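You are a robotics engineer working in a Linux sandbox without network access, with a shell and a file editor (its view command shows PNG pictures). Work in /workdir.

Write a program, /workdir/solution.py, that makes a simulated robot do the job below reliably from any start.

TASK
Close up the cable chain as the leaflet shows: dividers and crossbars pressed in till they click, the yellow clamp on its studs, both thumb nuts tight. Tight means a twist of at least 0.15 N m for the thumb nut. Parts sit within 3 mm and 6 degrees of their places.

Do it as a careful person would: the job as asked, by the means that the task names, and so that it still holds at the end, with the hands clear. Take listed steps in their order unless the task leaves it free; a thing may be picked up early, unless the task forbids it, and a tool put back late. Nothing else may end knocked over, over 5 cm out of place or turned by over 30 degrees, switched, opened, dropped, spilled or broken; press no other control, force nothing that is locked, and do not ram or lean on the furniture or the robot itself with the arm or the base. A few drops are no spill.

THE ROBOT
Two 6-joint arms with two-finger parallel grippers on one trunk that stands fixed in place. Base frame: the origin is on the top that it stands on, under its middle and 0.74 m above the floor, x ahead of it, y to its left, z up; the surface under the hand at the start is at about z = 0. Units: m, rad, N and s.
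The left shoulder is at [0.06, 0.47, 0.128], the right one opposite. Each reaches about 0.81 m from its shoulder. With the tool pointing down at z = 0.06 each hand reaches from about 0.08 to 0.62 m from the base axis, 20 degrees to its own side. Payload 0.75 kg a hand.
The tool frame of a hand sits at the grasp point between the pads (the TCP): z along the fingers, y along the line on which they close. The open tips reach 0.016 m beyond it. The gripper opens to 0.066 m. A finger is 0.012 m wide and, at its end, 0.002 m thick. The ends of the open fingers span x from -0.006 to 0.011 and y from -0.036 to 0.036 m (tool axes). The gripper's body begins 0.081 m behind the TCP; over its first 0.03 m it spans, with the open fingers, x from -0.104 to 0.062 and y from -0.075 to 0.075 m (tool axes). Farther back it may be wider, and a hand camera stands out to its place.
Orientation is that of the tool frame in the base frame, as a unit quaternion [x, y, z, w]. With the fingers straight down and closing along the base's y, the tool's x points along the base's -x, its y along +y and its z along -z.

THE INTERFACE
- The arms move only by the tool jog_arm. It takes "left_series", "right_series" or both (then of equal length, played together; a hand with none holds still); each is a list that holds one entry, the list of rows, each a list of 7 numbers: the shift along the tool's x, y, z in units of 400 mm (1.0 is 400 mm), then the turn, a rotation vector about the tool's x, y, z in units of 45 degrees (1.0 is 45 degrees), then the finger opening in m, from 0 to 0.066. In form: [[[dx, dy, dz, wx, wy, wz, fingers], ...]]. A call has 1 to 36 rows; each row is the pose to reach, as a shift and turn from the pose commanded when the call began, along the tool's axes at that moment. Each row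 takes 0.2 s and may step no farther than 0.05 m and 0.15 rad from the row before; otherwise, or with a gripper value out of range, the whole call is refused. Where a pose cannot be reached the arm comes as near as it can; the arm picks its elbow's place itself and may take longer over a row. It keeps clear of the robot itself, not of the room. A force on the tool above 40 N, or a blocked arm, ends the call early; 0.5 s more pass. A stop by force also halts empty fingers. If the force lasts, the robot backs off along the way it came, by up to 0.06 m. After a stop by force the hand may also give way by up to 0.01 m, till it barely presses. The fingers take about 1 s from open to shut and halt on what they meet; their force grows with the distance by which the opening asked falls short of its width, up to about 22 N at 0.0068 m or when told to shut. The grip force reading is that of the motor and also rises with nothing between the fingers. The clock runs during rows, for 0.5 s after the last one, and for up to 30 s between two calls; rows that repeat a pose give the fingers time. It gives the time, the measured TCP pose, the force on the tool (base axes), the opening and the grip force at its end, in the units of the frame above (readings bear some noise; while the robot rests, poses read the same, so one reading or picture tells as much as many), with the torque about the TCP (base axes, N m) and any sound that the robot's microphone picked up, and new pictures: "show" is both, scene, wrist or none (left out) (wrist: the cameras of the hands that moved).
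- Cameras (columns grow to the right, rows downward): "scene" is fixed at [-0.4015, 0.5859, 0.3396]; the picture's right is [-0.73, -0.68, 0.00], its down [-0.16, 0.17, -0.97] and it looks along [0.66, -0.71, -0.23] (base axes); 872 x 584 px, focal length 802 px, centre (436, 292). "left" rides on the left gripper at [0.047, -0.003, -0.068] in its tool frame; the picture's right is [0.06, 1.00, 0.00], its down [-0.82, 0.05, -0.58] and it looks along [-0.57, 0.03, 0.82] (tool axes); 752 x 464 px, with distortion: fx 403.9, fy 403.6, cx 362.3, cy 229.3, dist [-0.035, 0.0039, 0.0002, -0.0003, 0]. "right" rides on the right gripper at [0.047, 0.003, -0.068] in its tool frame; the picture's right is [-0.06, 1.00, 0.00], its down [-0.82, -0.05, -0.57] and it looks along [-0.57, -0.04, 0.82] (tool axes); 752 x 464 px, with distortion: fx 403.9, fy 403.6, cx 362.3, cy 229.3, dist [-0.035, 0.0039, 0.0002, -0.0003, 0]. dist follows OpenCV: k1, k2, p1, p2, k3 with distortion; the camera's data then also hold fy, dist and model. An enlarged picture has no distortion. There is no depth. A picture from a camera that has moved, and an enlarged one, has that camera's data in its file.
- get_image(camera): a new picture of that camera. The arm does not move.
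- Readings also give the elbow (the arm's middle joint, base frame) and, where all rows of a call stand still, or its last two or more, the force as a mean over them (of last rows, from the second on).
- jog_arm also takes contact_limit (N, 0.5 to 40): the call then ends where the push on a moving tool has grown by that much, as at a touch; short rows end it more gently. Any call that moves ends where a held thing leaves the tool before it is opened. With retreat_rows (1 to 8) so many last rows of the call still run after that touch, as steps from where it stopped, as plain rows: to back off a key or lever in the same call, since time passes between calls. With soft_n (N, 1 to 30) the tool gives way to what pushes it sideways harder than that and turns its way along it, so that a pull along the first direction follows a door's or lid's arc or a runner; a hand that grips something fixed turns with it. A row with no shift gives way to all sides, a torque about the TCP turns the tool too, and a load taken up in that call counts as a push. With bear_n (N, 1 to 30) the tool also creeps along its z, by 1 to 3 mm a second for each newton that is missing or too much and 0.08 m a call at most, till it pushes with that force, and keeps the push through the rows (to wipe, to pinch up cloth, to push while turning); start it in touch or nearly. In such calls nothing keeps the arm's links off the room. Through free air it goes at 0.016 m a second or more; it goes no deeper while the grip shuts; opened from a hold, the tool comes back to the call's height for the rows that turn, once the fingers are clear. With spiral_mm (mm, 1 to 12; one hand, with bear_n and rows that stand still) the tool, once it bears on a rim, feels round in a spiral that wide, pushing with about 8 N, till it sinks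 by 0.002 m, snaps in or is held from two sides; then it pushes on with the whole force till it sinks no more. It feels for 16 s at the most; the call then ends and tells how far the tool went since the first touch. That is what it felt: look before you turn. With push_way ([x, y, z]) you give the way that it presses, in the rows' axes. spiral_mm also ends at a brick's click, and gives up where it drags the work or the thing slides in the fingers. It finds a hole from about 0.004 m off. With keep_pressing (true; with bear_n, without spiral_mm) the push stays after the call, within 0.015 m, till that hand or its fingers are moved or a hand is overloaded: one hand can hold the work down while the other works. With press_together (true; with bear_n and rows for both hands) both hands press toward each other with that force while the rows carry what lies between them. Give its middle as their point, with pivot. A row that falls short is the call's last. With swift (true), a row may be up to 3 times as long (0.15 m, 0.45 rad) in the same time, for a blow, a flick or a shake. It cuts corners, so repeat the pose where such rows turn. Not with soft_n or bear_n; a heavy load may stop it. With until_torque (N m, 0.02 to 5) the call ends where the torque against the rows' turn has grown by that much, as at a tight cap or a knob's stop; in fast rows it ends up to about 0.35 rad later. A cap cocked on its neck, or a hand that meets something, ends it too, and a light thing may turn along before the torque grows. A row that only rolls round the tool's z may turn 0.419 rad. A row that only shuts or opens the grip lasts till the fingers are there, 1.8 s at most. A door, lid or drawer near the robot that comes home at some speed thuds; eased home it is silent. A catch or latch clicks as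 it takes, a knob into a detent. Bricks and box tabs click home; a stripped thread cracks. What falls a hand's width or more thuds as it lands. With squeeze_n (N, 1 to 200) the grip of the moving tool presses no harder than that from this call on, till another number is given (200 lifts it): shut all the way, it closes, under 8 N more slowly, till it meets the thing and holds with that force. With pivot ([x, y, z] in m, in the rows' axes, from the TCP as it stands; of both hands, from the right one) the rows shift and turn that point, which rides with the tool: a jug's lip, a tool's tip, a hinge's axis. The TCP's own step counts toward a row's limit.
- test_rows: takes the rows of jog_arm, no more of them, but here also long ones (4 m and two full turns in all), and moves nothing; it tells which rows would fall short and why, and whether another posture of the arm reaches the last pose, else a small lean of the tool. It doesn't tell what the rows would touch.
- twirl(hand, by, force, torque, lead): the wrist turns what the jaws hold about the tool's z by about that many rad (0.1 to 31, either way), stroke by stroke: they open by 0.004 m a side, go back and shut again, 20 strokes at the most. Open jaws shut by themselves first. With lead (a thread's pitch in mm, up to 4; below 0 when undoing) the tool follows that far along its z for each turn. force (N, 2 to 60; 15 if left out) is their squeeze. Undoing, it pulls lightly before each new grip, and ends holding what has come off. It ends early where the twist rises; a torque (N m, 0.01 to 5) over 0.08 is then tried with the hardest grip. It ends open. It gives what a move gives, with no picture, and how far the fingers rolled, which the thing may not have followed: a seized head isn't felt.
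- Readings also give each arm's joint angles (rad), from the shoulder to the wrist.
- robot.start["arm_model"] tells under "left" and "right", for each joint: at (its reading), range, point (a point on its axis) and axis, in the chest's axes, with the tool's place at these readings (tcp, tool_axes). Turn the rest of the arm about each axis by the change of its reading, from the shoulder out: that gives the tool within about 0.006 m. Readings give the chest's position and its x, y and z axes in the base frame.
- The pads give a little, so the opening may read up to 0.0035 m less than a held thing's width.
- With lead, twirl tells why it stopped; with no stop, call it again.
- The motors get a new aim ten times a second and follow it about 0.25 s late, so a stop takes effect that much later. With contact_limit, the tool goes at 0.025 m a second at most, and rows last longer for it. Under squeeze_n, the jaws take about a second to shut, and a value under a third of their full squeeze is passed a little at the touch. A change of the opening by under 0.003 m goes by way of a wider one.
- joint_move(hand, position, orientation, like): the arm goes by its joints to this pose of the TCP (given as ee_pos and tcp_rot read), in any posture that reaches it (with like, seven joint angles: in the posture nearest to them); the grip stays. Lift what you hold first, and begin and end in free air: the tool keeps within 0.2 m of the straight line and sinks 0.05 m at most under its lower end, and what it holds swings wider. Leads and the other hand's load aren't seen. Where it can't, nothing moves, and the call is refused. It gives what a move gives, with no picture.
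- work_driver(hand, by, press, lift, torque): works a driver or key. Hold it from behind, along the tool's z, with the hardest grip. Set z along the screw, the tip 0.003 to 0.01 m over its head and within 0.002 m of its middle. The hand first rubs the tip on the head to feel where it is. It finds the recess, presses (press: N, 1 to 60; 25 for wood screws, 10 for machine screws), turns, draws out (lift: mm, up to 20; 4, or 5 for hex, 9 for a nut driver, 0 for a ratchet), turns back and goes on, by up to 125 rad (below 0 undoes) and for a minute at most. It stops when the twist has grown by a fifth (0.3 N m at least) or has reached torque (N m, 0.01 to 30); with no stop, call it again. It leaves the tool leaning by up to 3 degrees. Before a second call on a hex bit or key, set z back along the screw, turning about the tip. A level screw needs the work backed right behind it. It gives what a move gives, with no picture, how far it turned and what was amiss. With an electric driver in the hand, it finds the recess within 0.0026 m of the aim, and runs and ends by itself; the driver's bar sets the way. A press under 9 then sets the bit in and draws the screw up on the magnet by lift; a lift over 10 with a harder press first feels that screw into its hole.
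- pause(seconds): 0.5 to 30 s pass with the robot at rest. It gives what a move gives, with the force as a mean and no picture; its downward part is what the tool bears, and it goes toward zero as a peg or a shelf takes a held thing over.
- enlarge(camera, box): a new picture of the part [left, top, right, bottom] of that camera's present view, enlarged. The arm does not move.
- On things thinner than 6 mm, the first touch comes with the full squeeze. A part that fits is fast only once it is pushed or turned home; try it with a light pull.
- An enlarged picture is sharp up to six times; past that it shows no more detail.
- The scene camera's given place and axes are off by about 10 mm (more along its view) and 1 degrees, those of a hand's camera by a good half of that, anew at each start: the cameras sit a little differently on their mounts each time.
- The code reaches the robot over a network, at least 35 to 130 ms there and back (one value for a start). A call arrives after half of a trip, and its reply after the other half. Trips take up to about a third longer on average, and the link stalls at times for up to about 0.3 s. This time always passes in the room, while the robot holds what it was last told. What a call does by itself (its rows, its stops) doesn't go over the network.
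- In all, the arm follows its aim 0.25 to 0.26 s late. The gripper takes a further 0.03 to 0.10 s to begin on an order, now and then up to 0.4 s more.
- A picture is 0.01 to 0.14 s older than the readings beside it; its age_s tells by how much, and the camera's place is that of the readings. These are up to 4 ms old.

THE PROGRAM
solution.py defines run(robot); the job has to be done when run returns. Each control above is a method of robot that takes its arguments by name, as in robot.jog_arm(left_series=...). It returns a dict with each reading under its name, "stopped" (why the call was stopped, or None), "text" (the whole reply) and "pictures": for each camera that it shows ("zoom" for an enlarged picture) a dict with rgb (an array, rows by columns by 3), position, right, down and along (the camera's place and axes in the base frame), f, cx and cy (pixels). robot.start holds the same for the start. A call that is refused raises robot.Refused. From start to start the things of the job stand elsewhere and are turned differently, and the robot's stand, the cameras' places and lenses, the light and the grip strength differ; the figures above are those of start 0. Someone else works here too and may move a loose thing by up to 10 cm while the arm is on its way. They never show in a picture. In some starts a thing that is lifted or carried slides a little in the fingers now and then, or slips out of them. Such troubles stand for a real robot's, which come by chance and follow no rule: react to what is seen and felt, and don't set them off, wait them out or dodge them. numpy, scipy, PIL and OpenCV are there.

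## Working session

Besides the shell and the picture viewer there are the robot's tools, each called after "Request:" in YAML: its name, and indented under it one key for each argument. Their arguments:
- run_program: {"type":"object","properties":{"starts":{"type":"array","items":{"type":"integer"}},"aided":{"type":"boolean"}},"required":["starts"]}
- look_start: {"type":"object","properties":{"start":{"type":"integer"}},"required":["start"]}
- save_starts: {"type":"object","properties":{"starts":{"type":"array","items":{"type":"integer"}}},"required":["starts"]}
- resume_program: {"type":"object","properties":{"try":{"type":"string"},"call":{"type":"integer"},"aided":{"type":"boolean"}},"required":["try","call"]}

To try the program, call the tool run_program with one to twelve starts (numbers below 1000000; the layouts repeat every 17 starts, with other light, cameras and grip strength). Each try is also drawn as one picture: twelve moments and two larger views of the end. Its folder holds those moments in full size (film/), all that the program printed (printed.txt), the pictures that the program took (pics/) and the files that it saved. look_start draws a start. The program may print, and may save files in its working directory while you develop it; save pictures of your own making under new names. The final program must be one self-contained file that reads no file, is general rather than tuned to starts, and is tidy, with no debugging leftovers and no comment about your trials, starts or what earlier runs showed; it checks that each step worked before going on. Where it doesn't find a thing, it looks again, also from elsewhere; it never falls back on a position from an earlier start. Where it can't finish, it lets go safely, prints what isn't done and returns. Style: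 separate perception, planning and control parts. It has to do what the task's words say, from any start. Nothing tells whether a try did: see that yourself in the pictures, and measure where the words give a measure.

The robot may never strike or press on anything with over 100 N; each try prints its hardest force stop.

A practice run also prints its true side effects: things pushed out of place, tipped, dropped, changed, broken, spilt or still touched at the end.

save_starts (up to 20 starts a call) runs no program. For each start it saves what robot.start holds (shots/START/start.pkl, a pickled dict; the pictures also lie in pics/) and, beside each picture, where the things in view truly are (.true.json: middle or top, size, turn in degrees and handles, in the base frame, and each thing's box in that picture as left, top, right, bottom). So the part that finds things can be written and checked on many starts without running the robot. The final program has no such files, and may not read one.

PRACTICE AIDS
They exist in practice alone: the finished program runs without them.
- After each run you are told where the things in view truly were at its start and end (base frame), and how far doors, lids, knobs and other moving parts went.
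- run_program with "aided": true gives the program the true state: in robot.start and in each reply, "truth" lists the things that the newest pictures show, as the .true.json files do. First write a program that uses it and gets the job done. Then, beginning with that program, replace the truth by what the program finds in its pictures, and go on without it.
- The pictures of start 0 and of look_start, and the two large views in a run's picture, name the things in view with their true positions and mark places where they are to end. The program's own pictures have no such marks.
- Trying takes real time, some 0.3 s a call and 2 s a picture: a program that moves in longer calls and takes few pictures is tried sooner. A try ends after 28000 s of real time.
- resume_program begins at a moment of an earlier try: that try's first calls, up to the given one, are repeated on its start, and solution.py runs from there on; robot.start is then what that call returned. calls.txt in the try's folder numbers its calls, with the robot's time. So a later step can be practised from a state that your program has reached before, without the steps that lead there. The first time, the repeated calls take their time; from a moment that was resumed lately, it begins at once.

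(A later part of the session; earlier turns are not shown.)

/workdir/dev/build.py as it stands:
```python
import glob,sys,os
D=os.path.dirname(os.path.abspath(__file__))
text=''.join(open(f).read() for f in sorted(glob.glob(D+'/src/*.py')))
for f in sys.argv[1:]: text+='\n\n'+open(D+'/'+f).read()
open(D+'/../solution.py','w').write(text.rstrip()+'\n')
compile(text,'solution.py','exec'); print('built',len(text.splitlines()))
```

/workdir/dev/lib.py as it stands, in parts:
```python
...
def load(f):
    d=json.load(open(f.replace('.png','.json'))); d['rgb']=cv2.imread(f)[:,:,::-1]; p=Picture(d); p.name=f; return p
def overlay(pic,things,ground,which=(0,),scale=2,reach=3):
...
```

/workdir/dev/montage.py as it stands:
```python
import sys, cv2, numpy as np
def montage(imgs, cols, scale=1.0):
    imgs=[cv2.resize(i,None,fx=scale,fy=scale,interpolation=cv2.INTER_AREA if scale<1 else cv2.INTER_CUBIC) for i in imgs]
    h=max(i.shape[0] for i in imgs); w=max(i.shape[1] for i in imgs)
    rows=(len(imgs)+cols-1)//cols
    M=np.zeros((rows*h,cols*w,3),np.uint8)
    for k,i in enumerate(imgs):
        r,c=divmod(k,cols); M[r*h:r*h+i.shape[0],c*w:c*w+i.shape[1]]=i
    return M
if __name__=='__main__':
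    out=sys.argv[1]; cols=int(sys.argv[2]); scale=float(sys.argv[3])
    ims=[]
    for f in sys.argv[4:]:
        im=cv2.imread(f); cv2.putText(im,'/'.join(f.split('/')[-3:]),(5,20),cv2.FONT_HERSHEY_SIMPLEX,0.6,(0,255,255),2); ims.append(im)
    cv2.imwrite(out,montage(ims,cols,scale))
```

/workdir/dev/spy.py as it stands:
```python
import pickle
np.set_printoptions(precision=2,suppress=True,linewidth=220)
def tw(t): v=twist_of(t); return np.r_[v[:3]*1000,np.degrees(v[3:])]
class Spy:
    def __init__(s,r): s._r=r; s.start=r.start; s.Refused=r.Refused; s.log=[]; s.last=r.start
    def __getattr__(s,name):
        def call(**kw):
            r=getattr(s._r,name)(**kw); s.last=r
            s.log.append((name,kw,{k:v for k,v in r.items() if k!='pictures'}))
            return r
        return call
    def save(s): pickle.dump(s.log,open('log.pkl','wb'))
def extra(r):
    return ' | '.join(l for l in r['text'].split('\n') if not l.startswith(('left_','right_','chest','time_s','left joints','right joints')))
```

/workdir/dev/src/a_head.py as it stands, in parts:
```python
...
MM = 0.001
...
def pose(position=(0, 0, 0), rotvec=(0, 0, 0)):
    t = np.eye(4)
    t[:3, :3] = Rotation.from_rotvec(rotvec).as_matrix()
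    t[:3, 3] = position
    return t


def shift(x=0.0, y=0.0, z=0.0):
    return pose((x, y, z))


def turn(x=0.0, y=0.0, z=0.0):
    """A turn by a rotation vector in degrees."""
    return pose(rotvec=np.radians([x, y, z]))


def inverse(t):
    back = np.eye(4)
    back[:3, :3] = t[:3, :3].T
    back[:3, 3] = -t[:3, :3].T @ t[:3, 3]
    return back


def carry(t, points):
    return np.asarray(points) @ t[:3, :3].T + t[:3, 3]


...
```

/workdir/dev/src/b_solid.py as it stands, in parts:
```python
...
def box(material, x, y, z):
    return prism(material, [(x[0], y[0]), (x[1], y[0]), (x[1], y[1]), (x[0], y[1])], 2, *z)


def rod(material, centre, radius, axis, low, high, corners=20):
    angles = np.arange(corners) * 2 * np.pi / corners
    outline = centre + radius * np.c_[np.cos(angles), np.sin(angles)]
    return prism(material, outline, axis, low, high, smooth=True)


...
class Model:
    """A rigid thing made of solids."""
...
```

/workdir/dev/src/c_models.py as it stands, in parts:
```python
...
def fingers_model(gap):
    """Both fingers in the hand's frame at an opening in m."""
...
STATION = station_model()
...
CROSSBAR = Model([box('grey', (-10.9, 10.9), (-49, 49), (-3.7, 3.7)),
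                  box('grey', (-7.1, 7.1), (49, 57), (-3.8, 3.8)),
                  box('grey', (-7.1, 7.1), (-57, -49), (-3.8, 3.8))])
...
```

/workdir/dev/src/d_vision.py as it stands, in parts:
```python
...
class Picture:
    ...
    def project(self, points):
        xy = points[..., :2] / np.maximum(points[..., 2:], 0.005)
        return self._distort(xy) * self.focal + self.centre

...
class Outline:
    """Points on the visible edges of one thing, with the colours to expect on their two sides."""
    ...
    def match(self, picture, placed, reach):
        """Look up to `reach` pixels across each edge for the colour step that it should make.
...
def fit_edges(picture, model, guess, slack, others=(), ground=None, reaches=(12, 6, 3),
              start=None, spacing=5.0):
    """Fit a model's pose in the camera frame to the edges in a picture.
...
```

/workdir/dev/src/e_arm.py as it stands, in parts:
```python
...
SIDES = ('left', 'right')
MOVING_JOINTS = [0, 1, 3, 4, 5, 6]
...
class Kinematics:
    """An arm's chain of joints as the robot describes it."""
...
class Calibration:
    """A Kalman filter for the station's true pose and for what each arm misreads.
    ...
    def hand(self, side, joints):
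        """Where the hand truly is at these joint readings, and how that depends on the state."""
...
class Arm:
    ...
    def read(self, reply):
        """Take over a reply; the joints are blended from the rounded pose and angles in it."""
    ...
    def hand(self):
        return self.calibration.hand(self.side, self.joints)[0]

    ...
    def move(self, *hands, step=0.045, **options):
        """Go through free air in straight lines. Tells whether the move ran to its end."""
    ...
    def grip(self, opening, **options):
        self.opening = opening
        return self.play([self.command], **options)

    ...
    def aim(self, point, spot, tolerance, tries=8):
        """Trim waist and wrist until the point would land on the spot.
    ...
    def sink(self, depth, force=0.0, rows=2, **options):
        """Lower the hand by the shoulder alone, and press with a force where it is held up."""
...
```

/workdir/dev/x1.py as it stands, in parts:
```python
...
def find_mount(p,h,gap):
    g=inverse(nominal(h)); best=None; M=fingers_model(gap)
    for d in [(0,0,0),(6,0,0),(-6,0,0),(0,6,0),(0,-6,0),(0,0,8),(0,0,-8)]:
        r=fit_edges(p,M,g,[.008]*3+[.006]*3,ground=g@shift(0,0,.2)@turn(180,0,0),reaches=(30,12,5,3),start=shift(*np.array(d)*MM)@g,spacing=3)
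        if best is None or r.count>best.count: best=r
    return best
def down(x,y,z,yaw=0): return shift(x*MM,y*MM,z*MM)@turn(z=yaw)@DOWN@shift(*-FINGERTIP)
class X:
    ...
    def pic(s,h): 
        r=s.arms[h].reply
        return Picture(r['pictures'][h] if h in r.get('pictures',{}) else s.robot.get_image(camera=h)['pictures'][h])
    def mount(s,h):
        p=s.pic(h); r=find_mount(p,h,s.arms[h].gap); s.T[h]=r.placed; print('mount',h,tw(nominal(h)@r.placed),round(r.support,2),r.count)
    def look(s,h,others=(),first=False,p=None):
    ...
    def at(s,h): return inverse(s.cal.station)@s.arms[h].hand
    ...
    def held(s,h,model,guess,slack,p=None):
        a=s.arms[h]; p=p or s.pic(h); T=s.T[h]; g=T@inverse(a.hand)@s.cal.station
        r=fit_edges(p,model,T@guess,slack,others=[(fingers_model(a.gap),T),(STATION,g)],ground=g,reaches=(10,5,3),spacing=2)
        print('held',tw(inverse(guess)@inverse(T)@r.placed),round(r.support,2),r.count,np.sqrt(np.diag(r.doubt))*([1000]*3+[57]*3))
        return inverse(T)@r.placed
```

```bash
cd /workdir/dev && cat > e3.py <<'EOF'
def go(robot):
    T=robot.start['truth']
    d=np.array([t['centre'] for t in T if 'divider' in t['name']])
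    x=X(robot,shift(d[0,0]+.15,d[:,1].mean(),0)); L,R=x.arms['left'],x.arms['right']; S=lambda: x.cal.station
    h='right'
    L.move(down(330,400,200,0))
    R.move(down(330,-420,260,-30),show='wrist'); x.mount(h)
    R.move(S()@down(-40,-180,150,0),show='wrist'); x.look(h,first=True)
    R.move(S()@down(-20,-215,90,0),show='wrist'); x.look(h)
    # nut at 270,-269 ; clamp at 99,-282 yaw -81
    R.move(down(270,-269,90,0),down(270,-269,25,0),show='wrist'); robot.enlarge(camera=h,box=[262,100,462,260])
    R.move(down(270,-269,70,0),down(262,-269,30,0)@shift(0,0,.016)@turn(y=-30)@shift(0,0,-.016),show='wrist'); robot.enlarge(camera=h,box=[262,60,462,260])
    R.move(down(270,-269,90,0),down(120,-282,120,9),show='wrist')
    R.move(down(110,-282,40,9),show='wrist')
    R.move(down(110,-282,120,9),down(99,-282,90,99),show='wrist')
    R.move(down(99,-290,45,99)@shift(0,0,.016)@turn(y=-20)@shift(0,0,-.016),show='wrist')
    R.move(down(99,-282,120,99),down(330,-420,200,0))
    pickle.dump((x.T,x.cal.state,x.cal.first_guess),open('cal.pkl','wb'))
    h='left'
    L.move(S()@down(-60,330,260,60),show='wrist'); x.mount('left')
    L.move(S()@down(-40,60,150,0),show='wrist'); x.look('left',first=True)
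    B=shift(.300,.352,.012)@turn(z=1)
    L.opening=0.034
    L.move(down(300,352,150,-89),down(300,352,70,-89),show='wrist')
    p=x.pic(h); Tm=x.T[h]; g=Tm@inverse(L.hand)
    r=fit_edges(p,CROSSBAR,g@B,[.01,.01,.01,.05,.05,.1],others=[(fingers_model(L.gap),Tm)],ground=g,reaches=(24,12,5,3))
    B2=inverse(g)@r.placed; print('bar',tw(inverse(B)@B2),r.support,r.count,np.sqrt(np.diag(r.doubt))*([1000]*3+[57]*3))
    grasp=B2@down(0,0,-3,-90)
    L.move(grasp@shift(0,0,-.012),step=.03); L.move(grasp,step=.02); L.move(grasp,step=.02,show='wrist'); print('at grasp',tw(inverse(grasp)@L.hand))
    L.grip(0.0,show='wrist'); print(L.gap,extra(L.reply)); G=inverse(L.hand)@B2
    L.move(shift(z=.09)@L.hand,step=.03,show='wrist'); print(L.gap,extra(L.reply))
    G=x.held(h,CROSSBAR,G,[.002,.003,.002,.03,.03,.03]); print('G',tw(G))
    goal=lambda z: shift(0,.09,(50+z)*MM)@turn(z=90)@inverse(G)
    L.move(S()@goal(50),S()@goal(20),show='wrist'); p=x.look(h,[(CROSSBAR,G)])
    G=x.held(h,CROSSBAR,G,[.002,.003,.002,.03,.03,.03],p); print('G',tw(G))
    seat=shift(0,.09,.05)@turn(z=90)
    def where(tag): print(tag,tw(inverse(seat)@x.at(h)@G).round(1),L.force,(L.lag*1000).round(0),extra(L.reply))
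    L.move(S()@goal(11),step=.03); where('hover')
    L.move(S()@goal(11),step=.03); where('hover')
    ok=L.aim(G[:3,3],carry(S(),np.array([0,90,57])*MM),0.3*MM); where('aim')
    Z=lambda:(x.at(h)@G)[2,3]
    L.sink(Z()-0.054,show='wrist'); where('sunk')
    for f in (3,8,14,20):
        L.sink(max(0.001,Z()-.05),f); where('press %d'%f)
        if 'heard' in L.reply['text']: break
    L.sink(0.0001,0,show='wrist'); where('rest')
    L.grip(0.034,show='wrist'); where('open')
    L.move(shift(z=.06)@L.hand,step=.03,show='both')
EOF
python3 build.py spy.py x1.py e3.py
```

```text
built 850
```

Request:
run_program:
  starts: [1]
  aided: true

```text
start 1: the program crashed; ended at 0 s after 0 calls; force stops 0; side effects: none; picture: runs/020_start1/film.png
truly, at the start (base frame, m): hose clamp middle [0.099, -0.282, 0.009], turned -81.0 degrees; hose divider middle [0.205, 0.135, 0.026], turned 0.0 degrees; hose divider middle [0.205, 0.091, 0.026], turned 0.0 degrees; hose divider middle [0.205, 0.047, 0.026], turned 0.0 degrees; hose divider middle [0.205, 0.003, 0.026], turned 0.0 degrees; hose divider middle [0.205, -0.041, 0.026], turned 0.0 degrees; hose divider middle [0.205, -0.085, 0.026], turned 0.0 degrees; crossbar middle [0.139, 0.337, 0.004], turned 14.0 degrees; crossbar middle [0.248, 0.358, 0.012], turned 0.0 degrees; crossbar middle [0.3, 0.352, 0.012], turned 1.0 degrees; crossbar middle [0.467, 0.308, 0.004], turned -27.0 degrees; crossbar middle [0.392, 0.355, 0.012], turned -2.0 degrees; thumb nut middle [0.382, -0.298, 0.008], turned 81.0 degrees; thumb nut middle [0.27, -0.269, 0.008], turned -156.0 degrees; cable chain leaflet middle [0.558, -0.044, 0.133], turned -90.0 degrees
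truly, at the end (base frame, m): hose clamp middle [0.099, -0.282, 0.009], turned -81.0 degrees; hose divider middle [0.205, 0.135, 0.026], turned 0.0 degrees; hose divider middle [0.205, 0.091, 0.026], turned 0.0 degrees; hose divider middle [0.205, 0.047, 0.026], turned 0.0 degrees; hose divider middle [0.205, 0.003, 0.026], turned 0.0 degrees; hose divider middle [0.205, -0.041, 0.026], turned 0.0 degrees; hose divider middle [0.205, -0.085, 0.026], turned 0.0 degrees; crossbar middle [0.139, 0.337, 0.004], turned 14.0 degrees; crossbar middle [0.248, 0.358, 0.012], turned 0.0 degrees; crossbar middle [0.3, 0.352, 0.012], turned 1.0 degrees; crossbar middle [0.467, 0.308, 0.004], turned -27.0 degrees; crossbar middle [0.392, 0.355, 0.012], turned -2.0 degrees; thumb nut middle [0.382, -0.298, 0.008], turned 81.0 degrees; thumb nut middle [0.27, -0.269, 0.008], turned -156.0 degrees; cable chain leaflet middle [0.558, -0.044, 0.133], turned -90.0 degrees
Traceback (most recent call last):
KeyError: 'run'
```

```bash
cd /workdir/dev && cat >> spy.py <<'EOF'
def run(robot):
    robot=Spy(robot)
    try: go(robot)
    finally: robot.save()
EOF
python3 build.py spy.py x1.py e3.py
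```

```text
built 854
```

Request:
run_program:
  starts: [1]
  aided: true

```text
start 1: the program ran to its end; ended at 72 s after 37 calls; force stops 0; side effects: none; picture: runs/021_start1/film.png
truly, at the start (base frame, m): hose clamp middle [0.099, -0.282, 0.009], turned -81.0 degrees; hose divider middle [0.205, 0.135, 0.026], turned 0.0 degrees; hose divider middle [0.205, 0.091, 0.026], turned 0.0 degrees; hose divider middle [0.205, 0.047, 0.026], turned 0.0 degrees; hose divider middle [0.205, 0.003, 0.026], turned 0.0 degrees; hose divider middle [0.205, -0.041, 0.026], turned 0.0 degrees; hose divider middle [0.205, -0.085, 0.026], turned 0.0 degrees; crossbar middle [0.139, 0.337, 0.004], turned 14.0 degrees; crossbar middle [0.248, 0.358, 0.012], turned 0.0 degrees; crossbar middle [0.3, 0.352, 0.012], turned 1.0 degrees; crossbar middle [0.467, 0.308, 0.004], turned -27.0 degrees; crossbar middle [0.392, 0.355, 0.012], turned -2.0 degrees; thumb nut middle [0.382, -0.298, 0.008], turned 81.0 degrees; thumb nut middle [0.27, -0.269, 0.008], turned -156.0 degrees; cable chain leaflet middle [0.558, -0.044, 0.133], turned -90.0 degrees
truly, at the end (base frame, m): hose clamp middle [0.099, -0.282, 0.009], turned -81.0 degrees; hose divider middle [0.205, 0.135, 0.026], turned 0.0 degrees; hose divider middle [0.205, 0.091, 0.026], turned 0.0 degrees; hose divider middle [0.205, 0.047, 0.026], turned 0.0 degrees; hose divider middle [0.205, 0.003, 0.026], turned 0.0 degrees; hose divider middle [0.205, -0.041, 0.026], turned 0.0 degrees; hose divider middle [0.205, -0.085, 0.026], turned 0.0 degrees; crossbar middle [0.139, 0.337, 0.004], turned 14.0 degrees; crossbar middle [0.355, 0.115, 0.051], turned 90.0 degrees; crossbar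 middle [0.467, 0.308, 0.004], turned -27.0 degrees; crossbar middle [0.392, 0.355, 0.012], turned -2.0 degrees; thumb nut middle [0.382, -0.298, 0.008], turned 81.0 degrees; thumb nut middle [0.27, -0.269, 0.008], turned -156.0 degrees; cable chain leaflet middle [0.558, -0.044, 0.133], turned -90.0 degrees
mount right [ 6.53  0.31 -5.07 -0.21  0.37 -0.45] 0.89 329
look right 0.8 830 miss [-0.4   2.43 -0.01  0.77 -2.47 -0.7 ] after [ 0.09  0.    0.03 -0.   -0.04  0.  ]
look right 0.83 643 miss [-0.05  0.26 -0.04  0.06 -0.1  -0.06] after [ 0.05  0.01 -0.    0.01 -0.03 -0.01]
mount left [ 7.24 -7.34 -3.66  0.18 -0.45  0.73] 0.95 355
look left 0.75 1059 miss [-2.32 -6.51 -0.84  2.67  0.85 -2.63] after [-0.01  0.   -0.    0.    0.   -0.  ]
bar [ 9.09 -4.43  0.55  0.61  0.49 -0.45] 0.9807692307692307 102 [0.12 0.74 0.49 1.04 2.05 0.1 ]
at grasp [-0.35 -0.81  0.34  0.23 -0.08  0.1 ]
0.0209 
0.0209 
held [ 0.07 -1.1  -0.61 -0.45 -1.81  0.06] 0.54 154 [0.04 0.41 0.15 0.3  0.64 0.05]
G [  2.46  -0.07  14.36 126.4  125.83  -1.84]
look left 0.89 537 miss [-1.11 -1.04 -0.6   0.05  0.32  0.14] after [-0.28 -0.03 -0.01 -0.    0.24 -0.  ]
held [ 0.25 -0.55  1.49 -0.33  0.09 -0.17] 0.72 216 [0.08 0.54 0.2  0.27 1.67 0.04]
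G [  1.91   0.14  12.85 126.09 125.91  -1.38]
hover [ 1.2 -1.4  8.8 -0.3 -0.4  0.1] [ 2.1 -1.2  3.5] [-4. 17. -2. -6.  6.  5.] 
hover [ 0.5  1.  12.4 -0.1 -0.2  0.1] [ 1.1 -2.  -4.8] [ -4. -21. -18.  -7.   8.   3.] 
aim [-0.6 -0.4 13.6 -0.4  0.2  0.2] [-1.9  1.7 -0.5] [-5. -0. -7. -8. -1.  3.] 
sunk [-0.3 -0.1  4.7  0.3 -0.6  0.3] [-6.2  8.2  2.8] [-3. 21. -6. -8.  4.  1.] 
press 3 [-0.5 -0.3  4.3  0.3 -0.6  0.3] [-7.7  8.4 10.3] [-3. 34. -7. -8.  2.  1.] 
press 8 [-0.6 -0.6  4.3  0.4 -0.7  0.3] [-7.2  9.1 13.3] [-2. 42. -6. -7.  1.  0.] 
press 14 [-0.7 -0.8  4.2  0.6 -1.   0.3] [-9.9 10.9 16.1] [-2. 49. -1. -7. -5.  0.] 
press 20 [-1.  -1.   4.2  0.8 -1.2  0.3] [-10.7  12.3  19.4] [-3. 58. -1. -6. -4.  0.] 
rest [-1.1 -1.2  4.3  0.9 -1.3  0.3] [-7.3  9.4  3.8] [-2. 18. -4. -7. -2. -1.] 
open [-0.9 -1.1  1.6  1.1 -1.5 -0.1] [-5.4  4.   1. ] [-2. 13. -4. -7. -1.  6.]
```

```bash
cd /workdir && ls runs/021_start1/pics/*.png | tr '\n' ' '; cd runs/021_start1/pics; python3 ../../../dev/montage.py /workdir/pics/m1.png 3 0.7 $(ls *_right.png *_zoom.png | sort | sed -n 4,11p)
```

```text
runs/021_start1/pics/000_left.png runs/021_start1/pics/000_right.png runs/021_start1/pics/000_scene.png runs/021_start1/pics/002_right.png runs/021_start1/pics/004_right.png runs/021_start1/pics/005_right.png runs/021_start1/pics/007_right.png runs/021_start1/pics/008_zoom.png runs/021_start1/pics/009_right.png runs/021_start1/pics/011_zoom.png runs/021_start1/pics/012_right.png runs/021_start1/pics/013_right.png runs/021_start1/pics/014_right.png runs/021_start1/pics/016_right.png runs/021_start1/pics/019_left.png runs/021_start1/pics/020_left.png runs/021_start1/pics/022_left.png runs/021_start1/pics/026_left.png runs/021_start1/pics/027_left.png runs/021_start1/pics/028_left.png runs/021_start1/pics/030_left.png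 runs/021_start1/pics/040_left.png runs/021_start1/pics/046_left.png runs/021_start1/pics/047_left.png runs/021_start1/pics/048_left.png runs/021_start1/pics/048_scene.png 
```

View /workdir/pics/m1.png

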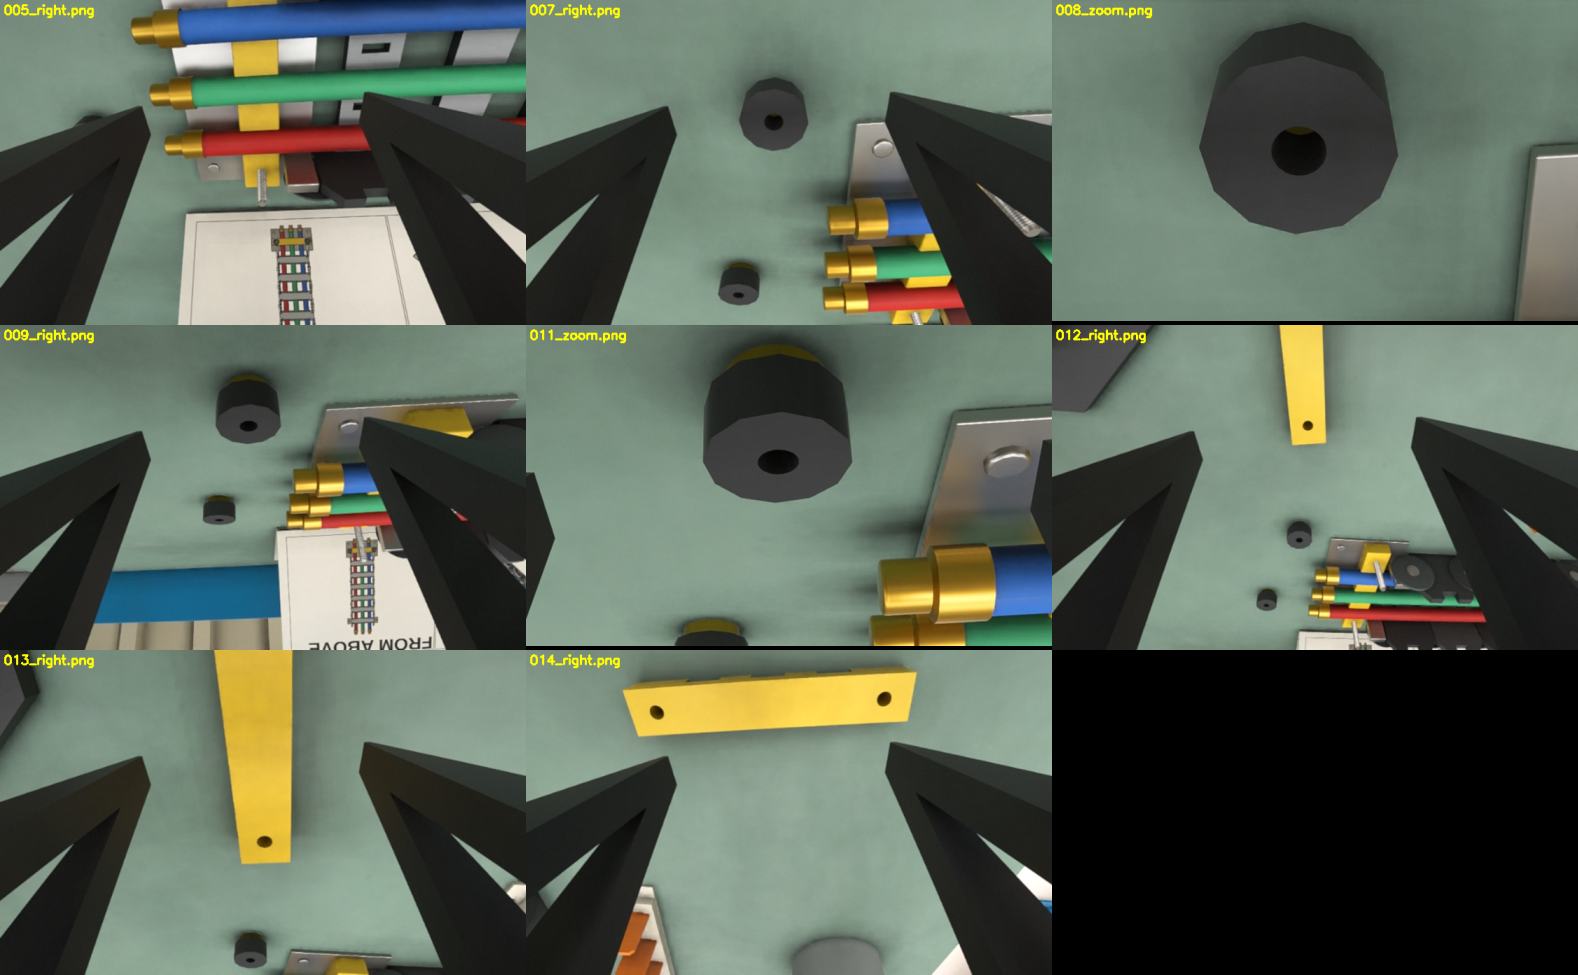

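```bash
cd /workdir/runs/021_start1/pics; python3 ../../../dev/montage.py /workdir/pics/m1.png 3 0.7 016_right.png 022_left.png 026_left.png 027_left.png 028_left.png 030_left.png 046_left.png 047_left.png 048_left.png
```

```text
(no output)
```

View /workdir/pics/m1.png

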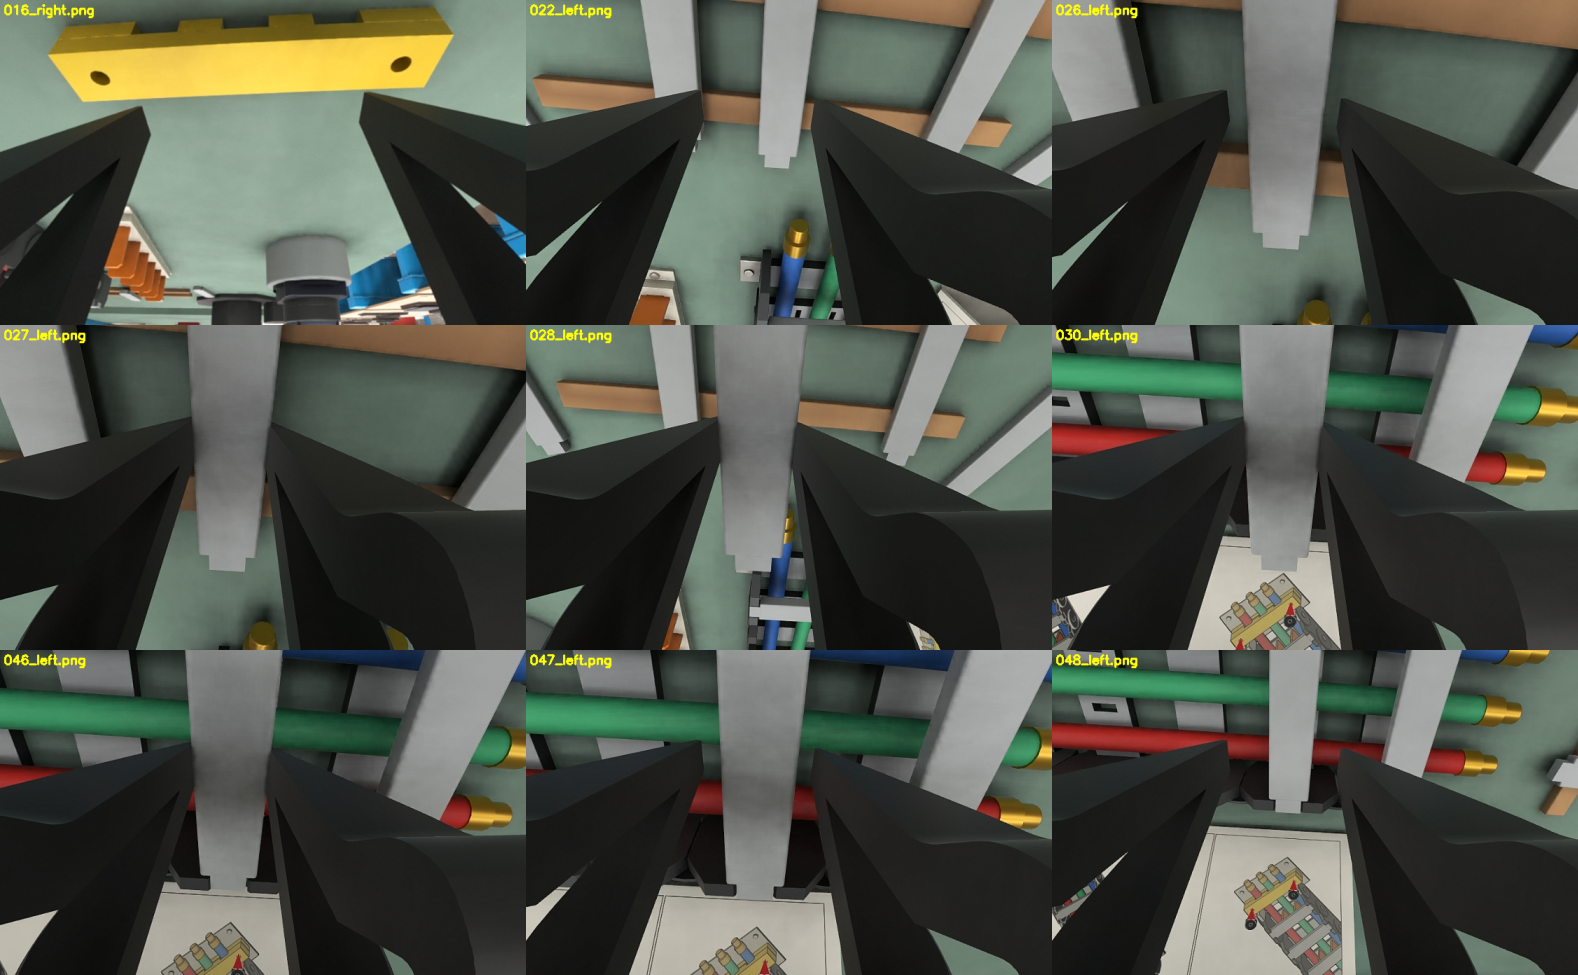

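```bash
cd /workdir/dev && cat > t8.py <<'EOF'
from lib import *
exec(open('x1.py').read())
R='../runs/021_start1/pics/'
T=find_mount(load(R+'019_left.png'),'left',0.066).placed
seat=shift(0,.09,.05)@turn(z=90)
G=pose((.00191,.00014,.01285),np.radians([126.09,125.91,-1.38]))
ims=[]
for n,z,gap in (('030',20,.0209),('040',4,.0209),('046',4,.0209),('047',1,.034),('048',61,.034)):
    p=load(R+n+'_left.png'); H=shift(z=z*MM)@seat@inverse(G); g=T@inverse(H)
    bar=(T@G) if gap<.03 else g@seat
    r=fit_edges(p,STATION,g,[.03]*3+[.1]*3,others=[(fingers_model(gap),T),(CROSSBAR,bar)],reaches=(20,12,5,3))
    g=r.placed
    b=fit_edges(p,CROSSBAR,bar if gap<.03 else g@seat,[.003]*3+[.05]*3,others=[(fingers_model(gap),T),(STATION,g)],ground=g,reaches=(10,5,3),spacing=2)
    f=fit_edges(p,fingers_model(gap),T,[.003]*3+[.01]*3,others=[(CROSSBAR,b.placed),(STATION,g)],ground=g,reaches=(10,5,3),spacing=2)
    print(n,round(r.support,2),r.count,'hand',tw(inverse(seat)@inverse(g)@T@G),'bar',tw(inverse(seat)@inverse(g)@b.placed),round(b.support,2),b.count,'inhand',tw(inverse(T@G)@b.placed),'fing',tw(inverse(T)@f.placed))
    ims.append(overlay(p,[(CROSSBAR,b.placed),(STATION,g),(fingers_model(gap),T)],g,(0,1))[:,400:1100])
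cv2.imwrite('../pics/m1.png',montage([ims[0],ims[2],ims[4]],3,0.75))
EOF
python3 t8.py
```

```text
030 0.89 533 hand [ 1.15 -2.39 17.93 -0.2  -0.81 -0.14] bar [ 1.14 -5.26 18.06 -0.19 -0.55 -0.14] 0.71 216 inhand [-0.01 -2.87  0.13  0.    0.26  0.  ] fing [-0.17 -0.02  0.4   0.1   0.02  0.21]
040 0.81 443 hand [ 0.2  -0.24  4.6   0.49 -0.53  0.25] bar [ 0.21 -0.41  4.84  3.92 -0.56  0.14] 0.87 246 inhand [ 0.02 -0.16  0.24  3.42 -0.04 -0.13] fing [-0.05 -0.    0.07  0.09  0.02  0.2 ]
046 0.8 457 hand [-0.61 -1.46  3.81  1.12 -1.26  0.29] bar [-0.63 -2.82  3.9   4.5   0.02  0.43] 0.92 224 inhand [-0.03 -1.36  0.12  3.39  1.27  0.09] fing [-0.19 -0.01  0.44  0.08  0.02  0.2 ]
047 0.77 486 hand [-0.4  -1.33  1.13  1.34 -1.51 -0.06] bar [0.18 0.21 1.16 0.01 0.02 0.05] 0.94 325 inhand [ 0.58  1.54 -0.01 -1.33  1.53  0.11] fing [-0.21 -0.04  0.52  0.06 -0.02  0.1 ]
048 0.86 590 hand [-0.22 -2.94 61.81  1.32 -1.51  0.09] bar [-0.06 -0.06  1.08 -0.19 -0.37  0.23] 1.0 231 inhand [ -1.43   1.49 -60.77  -1.51   1.14   0.15] fing [-0.25 -0.01  0.6   0.11 -0.13  0.21]
```

View /workdir/pics/m1.png

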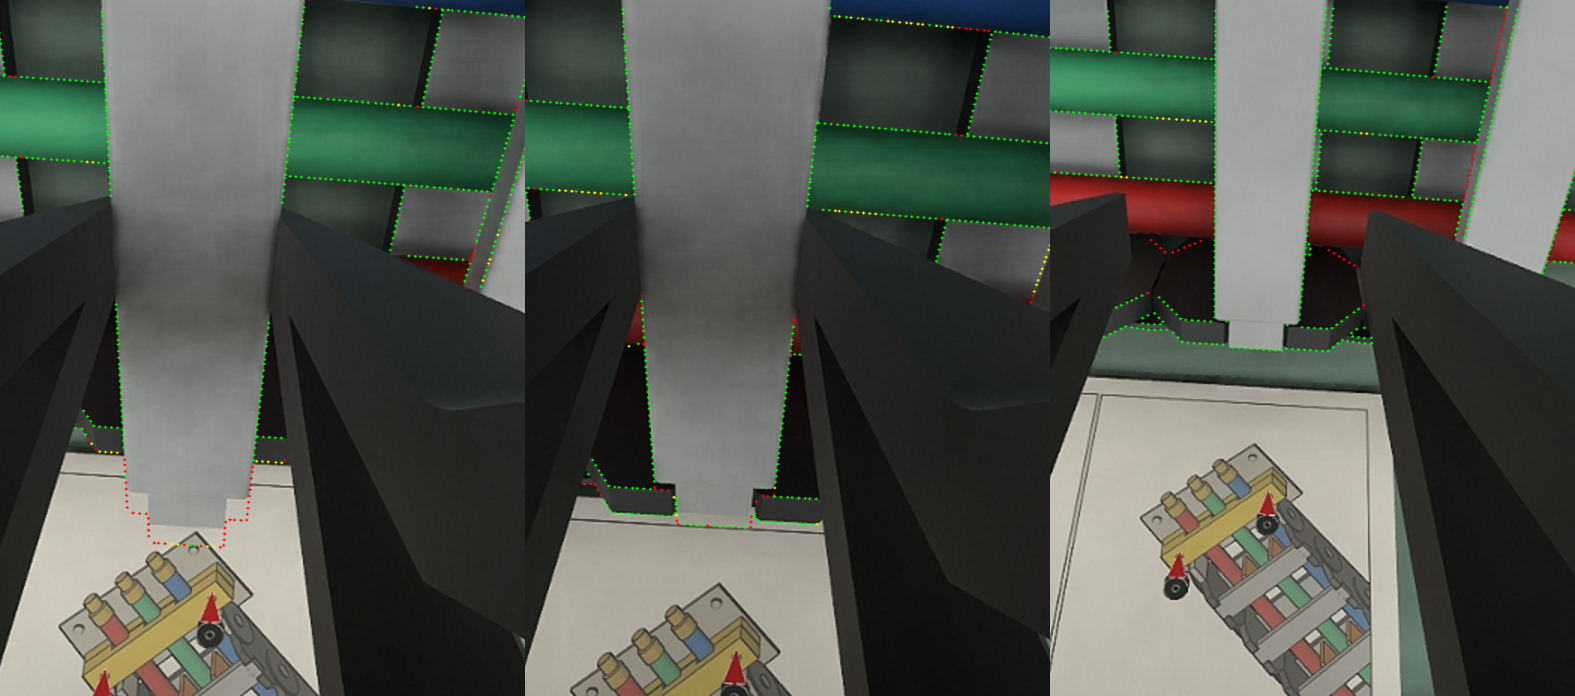

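```bash
cd /workdir/dev && cat > t9.py <<'EOF'
from lib import *
exec(open('x1.py').read())
from scipy.optimize import least_squares
R='../runs/021_start1/'
Ts,state,first=pickle.load(open(R+'cal.pkl','rb')); T=Ts['right']
st=pickle.load(open('../shots/1/start.pkl','rb'))
cal=Calibration({h:Kinematics(st['arm_model'][h],st['chest position']) for h in SIDES}); cal.state=state; cal.first_guess=first
log=pickle.load(open(R+'log.pkl','rb'))
def cam(n):
    q=np.array(log[n-1][2]['right_joint angles'])[MOVING_JOINTS]
    return T@inverse(cal.hand('right',q)[0])
def nut(r=12,k=-2,hub=9,hole=3.2,top=8): return Model([rod('nut',(0,0),r,2,k,top,12),rod('brass',(0,0),hub,2,-8,k,12),rod('hole',(0,0),hole,2,7,top+.01,12)])
def refine(views,make,p0,base,steps,free=(0,1,5),iters=4):
    # views: (pic, cam-from-world, gap); world pose base; per-view small offsets
    p=np.array(p0,float); P=[base.copy() for v in views]
    for it,reach in enumerate((25,10,5,3,3)):
        M=make(*p); data=[]
        for (pic,g,gap),B in zip(views,P):
            o=Outline(pic,[(M,g@B),(fingers_model(gap),T)],g,0,spacing=3); f,w=o.match(pic,g@B,reach); data.append((o,f,w))
        def res(v):
            M=make(*v[:len(p)]); out=[(v[:len(p)]-p0)/np.array(steps)*0.3]
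            for k,((pic,g,gap),B,(o,f,w)) in enumerate(zip(views,P,data)):
                d=v[len(p)+4*k:len(p)+4*k+4]; pts=M.ends[o.edge,0]+o.along[:,None]*(M.ends[o.edge,1]-M.ends[o.edge,0])
                BB=B@shift(*d[:3]*MM)@turn(z=d[3])
                out.append(np.sqrt(w)*((pic.project(carry(g@BB,pts))-f)*o.normals).sum(1)); out.append([(BB[2,3]-base[2,3])/MM*3])
            return np.concatenate(out)
        s=least_squares(res,np.r_[p,np.zeros(4*len(views))],loss='cauchy',f_scale=max(.6,reach*.25)); p=s.x[:len(p)]
        P=[B@shift(*s.x[len(p)+4*k:][:3]*MM)@turn(z=s.x[len(p)+4*k+3]) for k,B in enumerate(P)]
    print(p,[tw(inverse(base)@B) for B in P]); return make(*p),P
views=[(load(R+'pics/%03d_right.png'%n),cam(n),.066) for n in (7,9)]
M,P=refine(views,nut,[12,-2,9,3.2],shift(.27,-.269,.008)@turn(z=-156),[1,2,2,1])
ims=[overlay(pic,[(M,g@B),(fingers_model(.066),T)],g,scale=4)[200:900,1100:1750] for (pic,g,gap),B in zip(views,P)]
def clamp(w=12,l=72,hole=3.4,hy=58,rw=8.5,rz=0,rx=34):
    S=[box('yellow',(-w,w),(-l,l),(rz,9))]+[box('yellow',(-w,w),y,(-9,rz)) for y in ((-l,-rx-rw),(-rx+rw,-rw),(rw,rx-rw),(rx+rw,l))]
    return Model(S+[rod('hole',(0,y),hole,2,8,9.01,16) for y in (-hy,hy)])
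views=[(load(R+'pics/%03d_right.png'%n),cam(n),.066) for n in (12,13,14,16)]
M,P=refine(views,clamp,[12,72,3.4,58,8.5,0,34],shift(.099,-.282,.009)@turn(z=-81),[1,.01,1,1,2,4,1])
pic,g,gap=views[3]
ims.append(overlay(pic,[(M,g@P[3]),(fingers_model(.066),T)],g,scale=2)[:350])
cv2.imwrite('../pics/m1.png',np.vstack([cv2.copyMakeBorder(np.hstack(ims[:2]),0,0,0,204,0),ims[2]]))
EOF
python3 t9.py
```

```text
[11.59 -4.33  9.    9.62] [array([-2.06, -1.38,  0.  ,  0.  ,  0.  ,  6.11]), array([-16.74,  -8.65,   0.  ,   0.  ,   0.  ,  30.84])]Traceback (most recent call last):
  File "/workdir/dev/t9.py", line 37, in <module>
    M,P=refine(views,clamp,[12,72,3.4,58,8.5,0,34],shift(.099,-.282,.009)@turn(z=-81),[1,.01,1,1,2,4,1])
        ~~~~~~^^^^^^^^^^^^^^^^^^^^^^^^^^^^^^^^^^^^^^^^^^^^^^^^^^^^^^^^^^^^^^^^^^^^^^^^^^^^^^^^^^^^^^^^^^
  File "/workdir/dev/t9.py", line 19, in refine
    o=Outline(pic,[(M,g@B),(fingers_model(gap),T)],g,0,spacing=3); f,w=o.match(pic,g@B,reach); data.append((o,f,w))
                                                                       ~~~~~~~^^^^^^^^^^^^^^^
  File "/workdir/dev/src/d_vision.py", line 165, in match
    profile = (picture.colours(line - aside) + picture.colours(line)
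               ~~~~~~~~~~~~~~~^^^^^^^^^^^^^^
  File "/workdir/dev/src/d_vision.py", line 47, in colours
    return cv2.remap(self.soft if image is None else image, pixels.astype(np.float32), None,
           ~~~~~~~~~^^^^^^^^^^^^^^^^^^^^^^^^^^^^^^^^^^^^^^^^^^^^^^^^^^^^^^^^^^^^^^^^^^^^^^^^
                     cv2.INTER_LINEAR, borderMode=cv2.BORDER_REPLICATE)
                     ^^^^^^^^^^^^^^^^^^^^^^^^^^^^^^^^^^^^^^^^^^^^^^^^^^
cv2.error: OpenCV(4.12.0) /io/opencv/modules/imgproc/src/imgwarp.cpp:1703: error: (-215:Assertion failed) !_map1.empty() in function 'remap'
```

View /workdir/pics/m1.png

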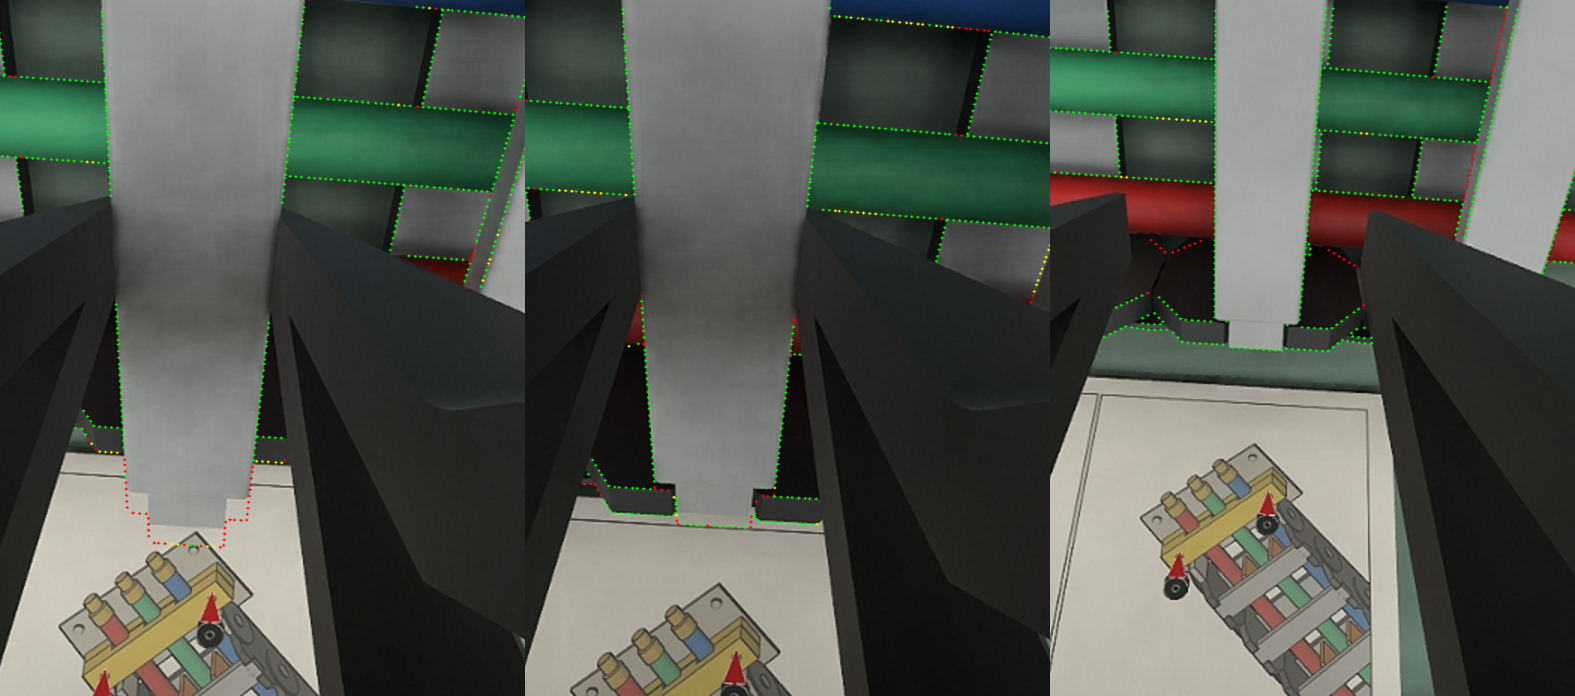

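```bash
cd /workdir/runs/021_start1; head -20 calls.txt | cut -c1-200; python3 -c "
import pickle
log=pickle.load(open('log.pkl','rb'))
for i,(n,k,r) in enumerate(log[:16]): print(i,n,k.get('show'),r.get('time_s'),[l for l in r['text'].split('\n') if 'pic' in l][:1])"; cat pics/007_right.json
```

```text
1 3.0 s jog_arm
2 5.0 s jog_arm
3 8.0 s jog_arm
4 11.2 s jog_arm
5 13.3 s jog_arm
6 13.4 s enlarge
7 16.3 s jog_arm
8 16.4 s enlarge
9 19.8 s jog_arm
10 21.2 s jog_arm
11 25.7 s jog_arm
12 27.3 s jog_arm
13 32.4 s jog_arm
14 35.2 s jog_arm
15 38.6 s jog_arm
16 45.4 s jog_arm
17 46.7 s jog_arm
18 47.7 s jog_arm
19 48.7 s jog_arm
20 49.8 s jog_arm
0 jog_arm None 3.0 []
1 jog_arm wrist 5.0 []
2 jog_arm wrist 8.0 []
3 jog_arm wrist 11.2 []
4 jog_arm wrist 13.3 []
5 enlarge None None []
6 jog_arm wrist 16.3 []
7 enlarge None None []
8 jog_arm wrist 19.8 []
9 jog_arm wrist 21.2 []
10 jog_arm wrist 25.7 []
11 jog_arm wrist 27.3 []
12 jog_arm None 32.4 []
13 jog_arm wrist 35.2 []
14 jog_arm wrist 38.6 []
15 jog_arm wrist 45.4 []
{"position": [0.2197, -0.2653, 0.1101], "right": [0.0907, 0.9958, 0.0138], "down": [0.8321, -0.0834, 0.5482], "along": [0.547, -0.0382, -0.8362], "f": 403.9, "cx": 362.3, "cy": 229.3, "fy": 403.6, "dist": [-0.035, 0.0039, 0.0002, -0.0003, 0], "model": "radial", "age_s": 0.123}
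```

```bash
cd /workdir/dev && python3 - <<'EOF'
s=open('spy.py').read()
s=s.replace("s.log.append((name,kw,{k:v for k,v in r.items() if k!='pictures'}))","s.log.append((name,kw,{**{k:v for k,v in r.items() if k!='pictures'},'shown':list(r.get('pictures',{}))}))")
open('spy.py','w').write(s)
s=open('t9.py').read()
s=s.replace("q=np.array(log[n-1][2]","q=np.array(log[{7:4,9:6,12:8,13:9,14:10,16:11}[n]][2]").replace("13:9,14:10,16:11","13:9,14:10,16:11")
open('t9.py','w').write(s)
s=open('src/d_vision.py').read()
EOF
python3 t9.py
```

```text
[12.08 -3.13  9.11  3.32] [array([-5.26,  5.47, -0.04,  0.  ,  0.  , -1.34]), array([-5.55,  4.96,  1.  ,  0.  ,  0.  , -1.21])]
[12.17 73.48  3.4  58.    8.4   2.58 33.97] [array([ 2.54,  3.58, -0.21,  0.  ,  0.  , -0.03]), array([ 1.21,  5.32, -0.98,  0.  ,  0.  , -0.32]), array([ 0.  ,  4.76, -2.28,  0.  ,  0.  , -0.09]), array([-0.67,  4.49, -0.85,  0.  ,  0.  , -0.13])]
```

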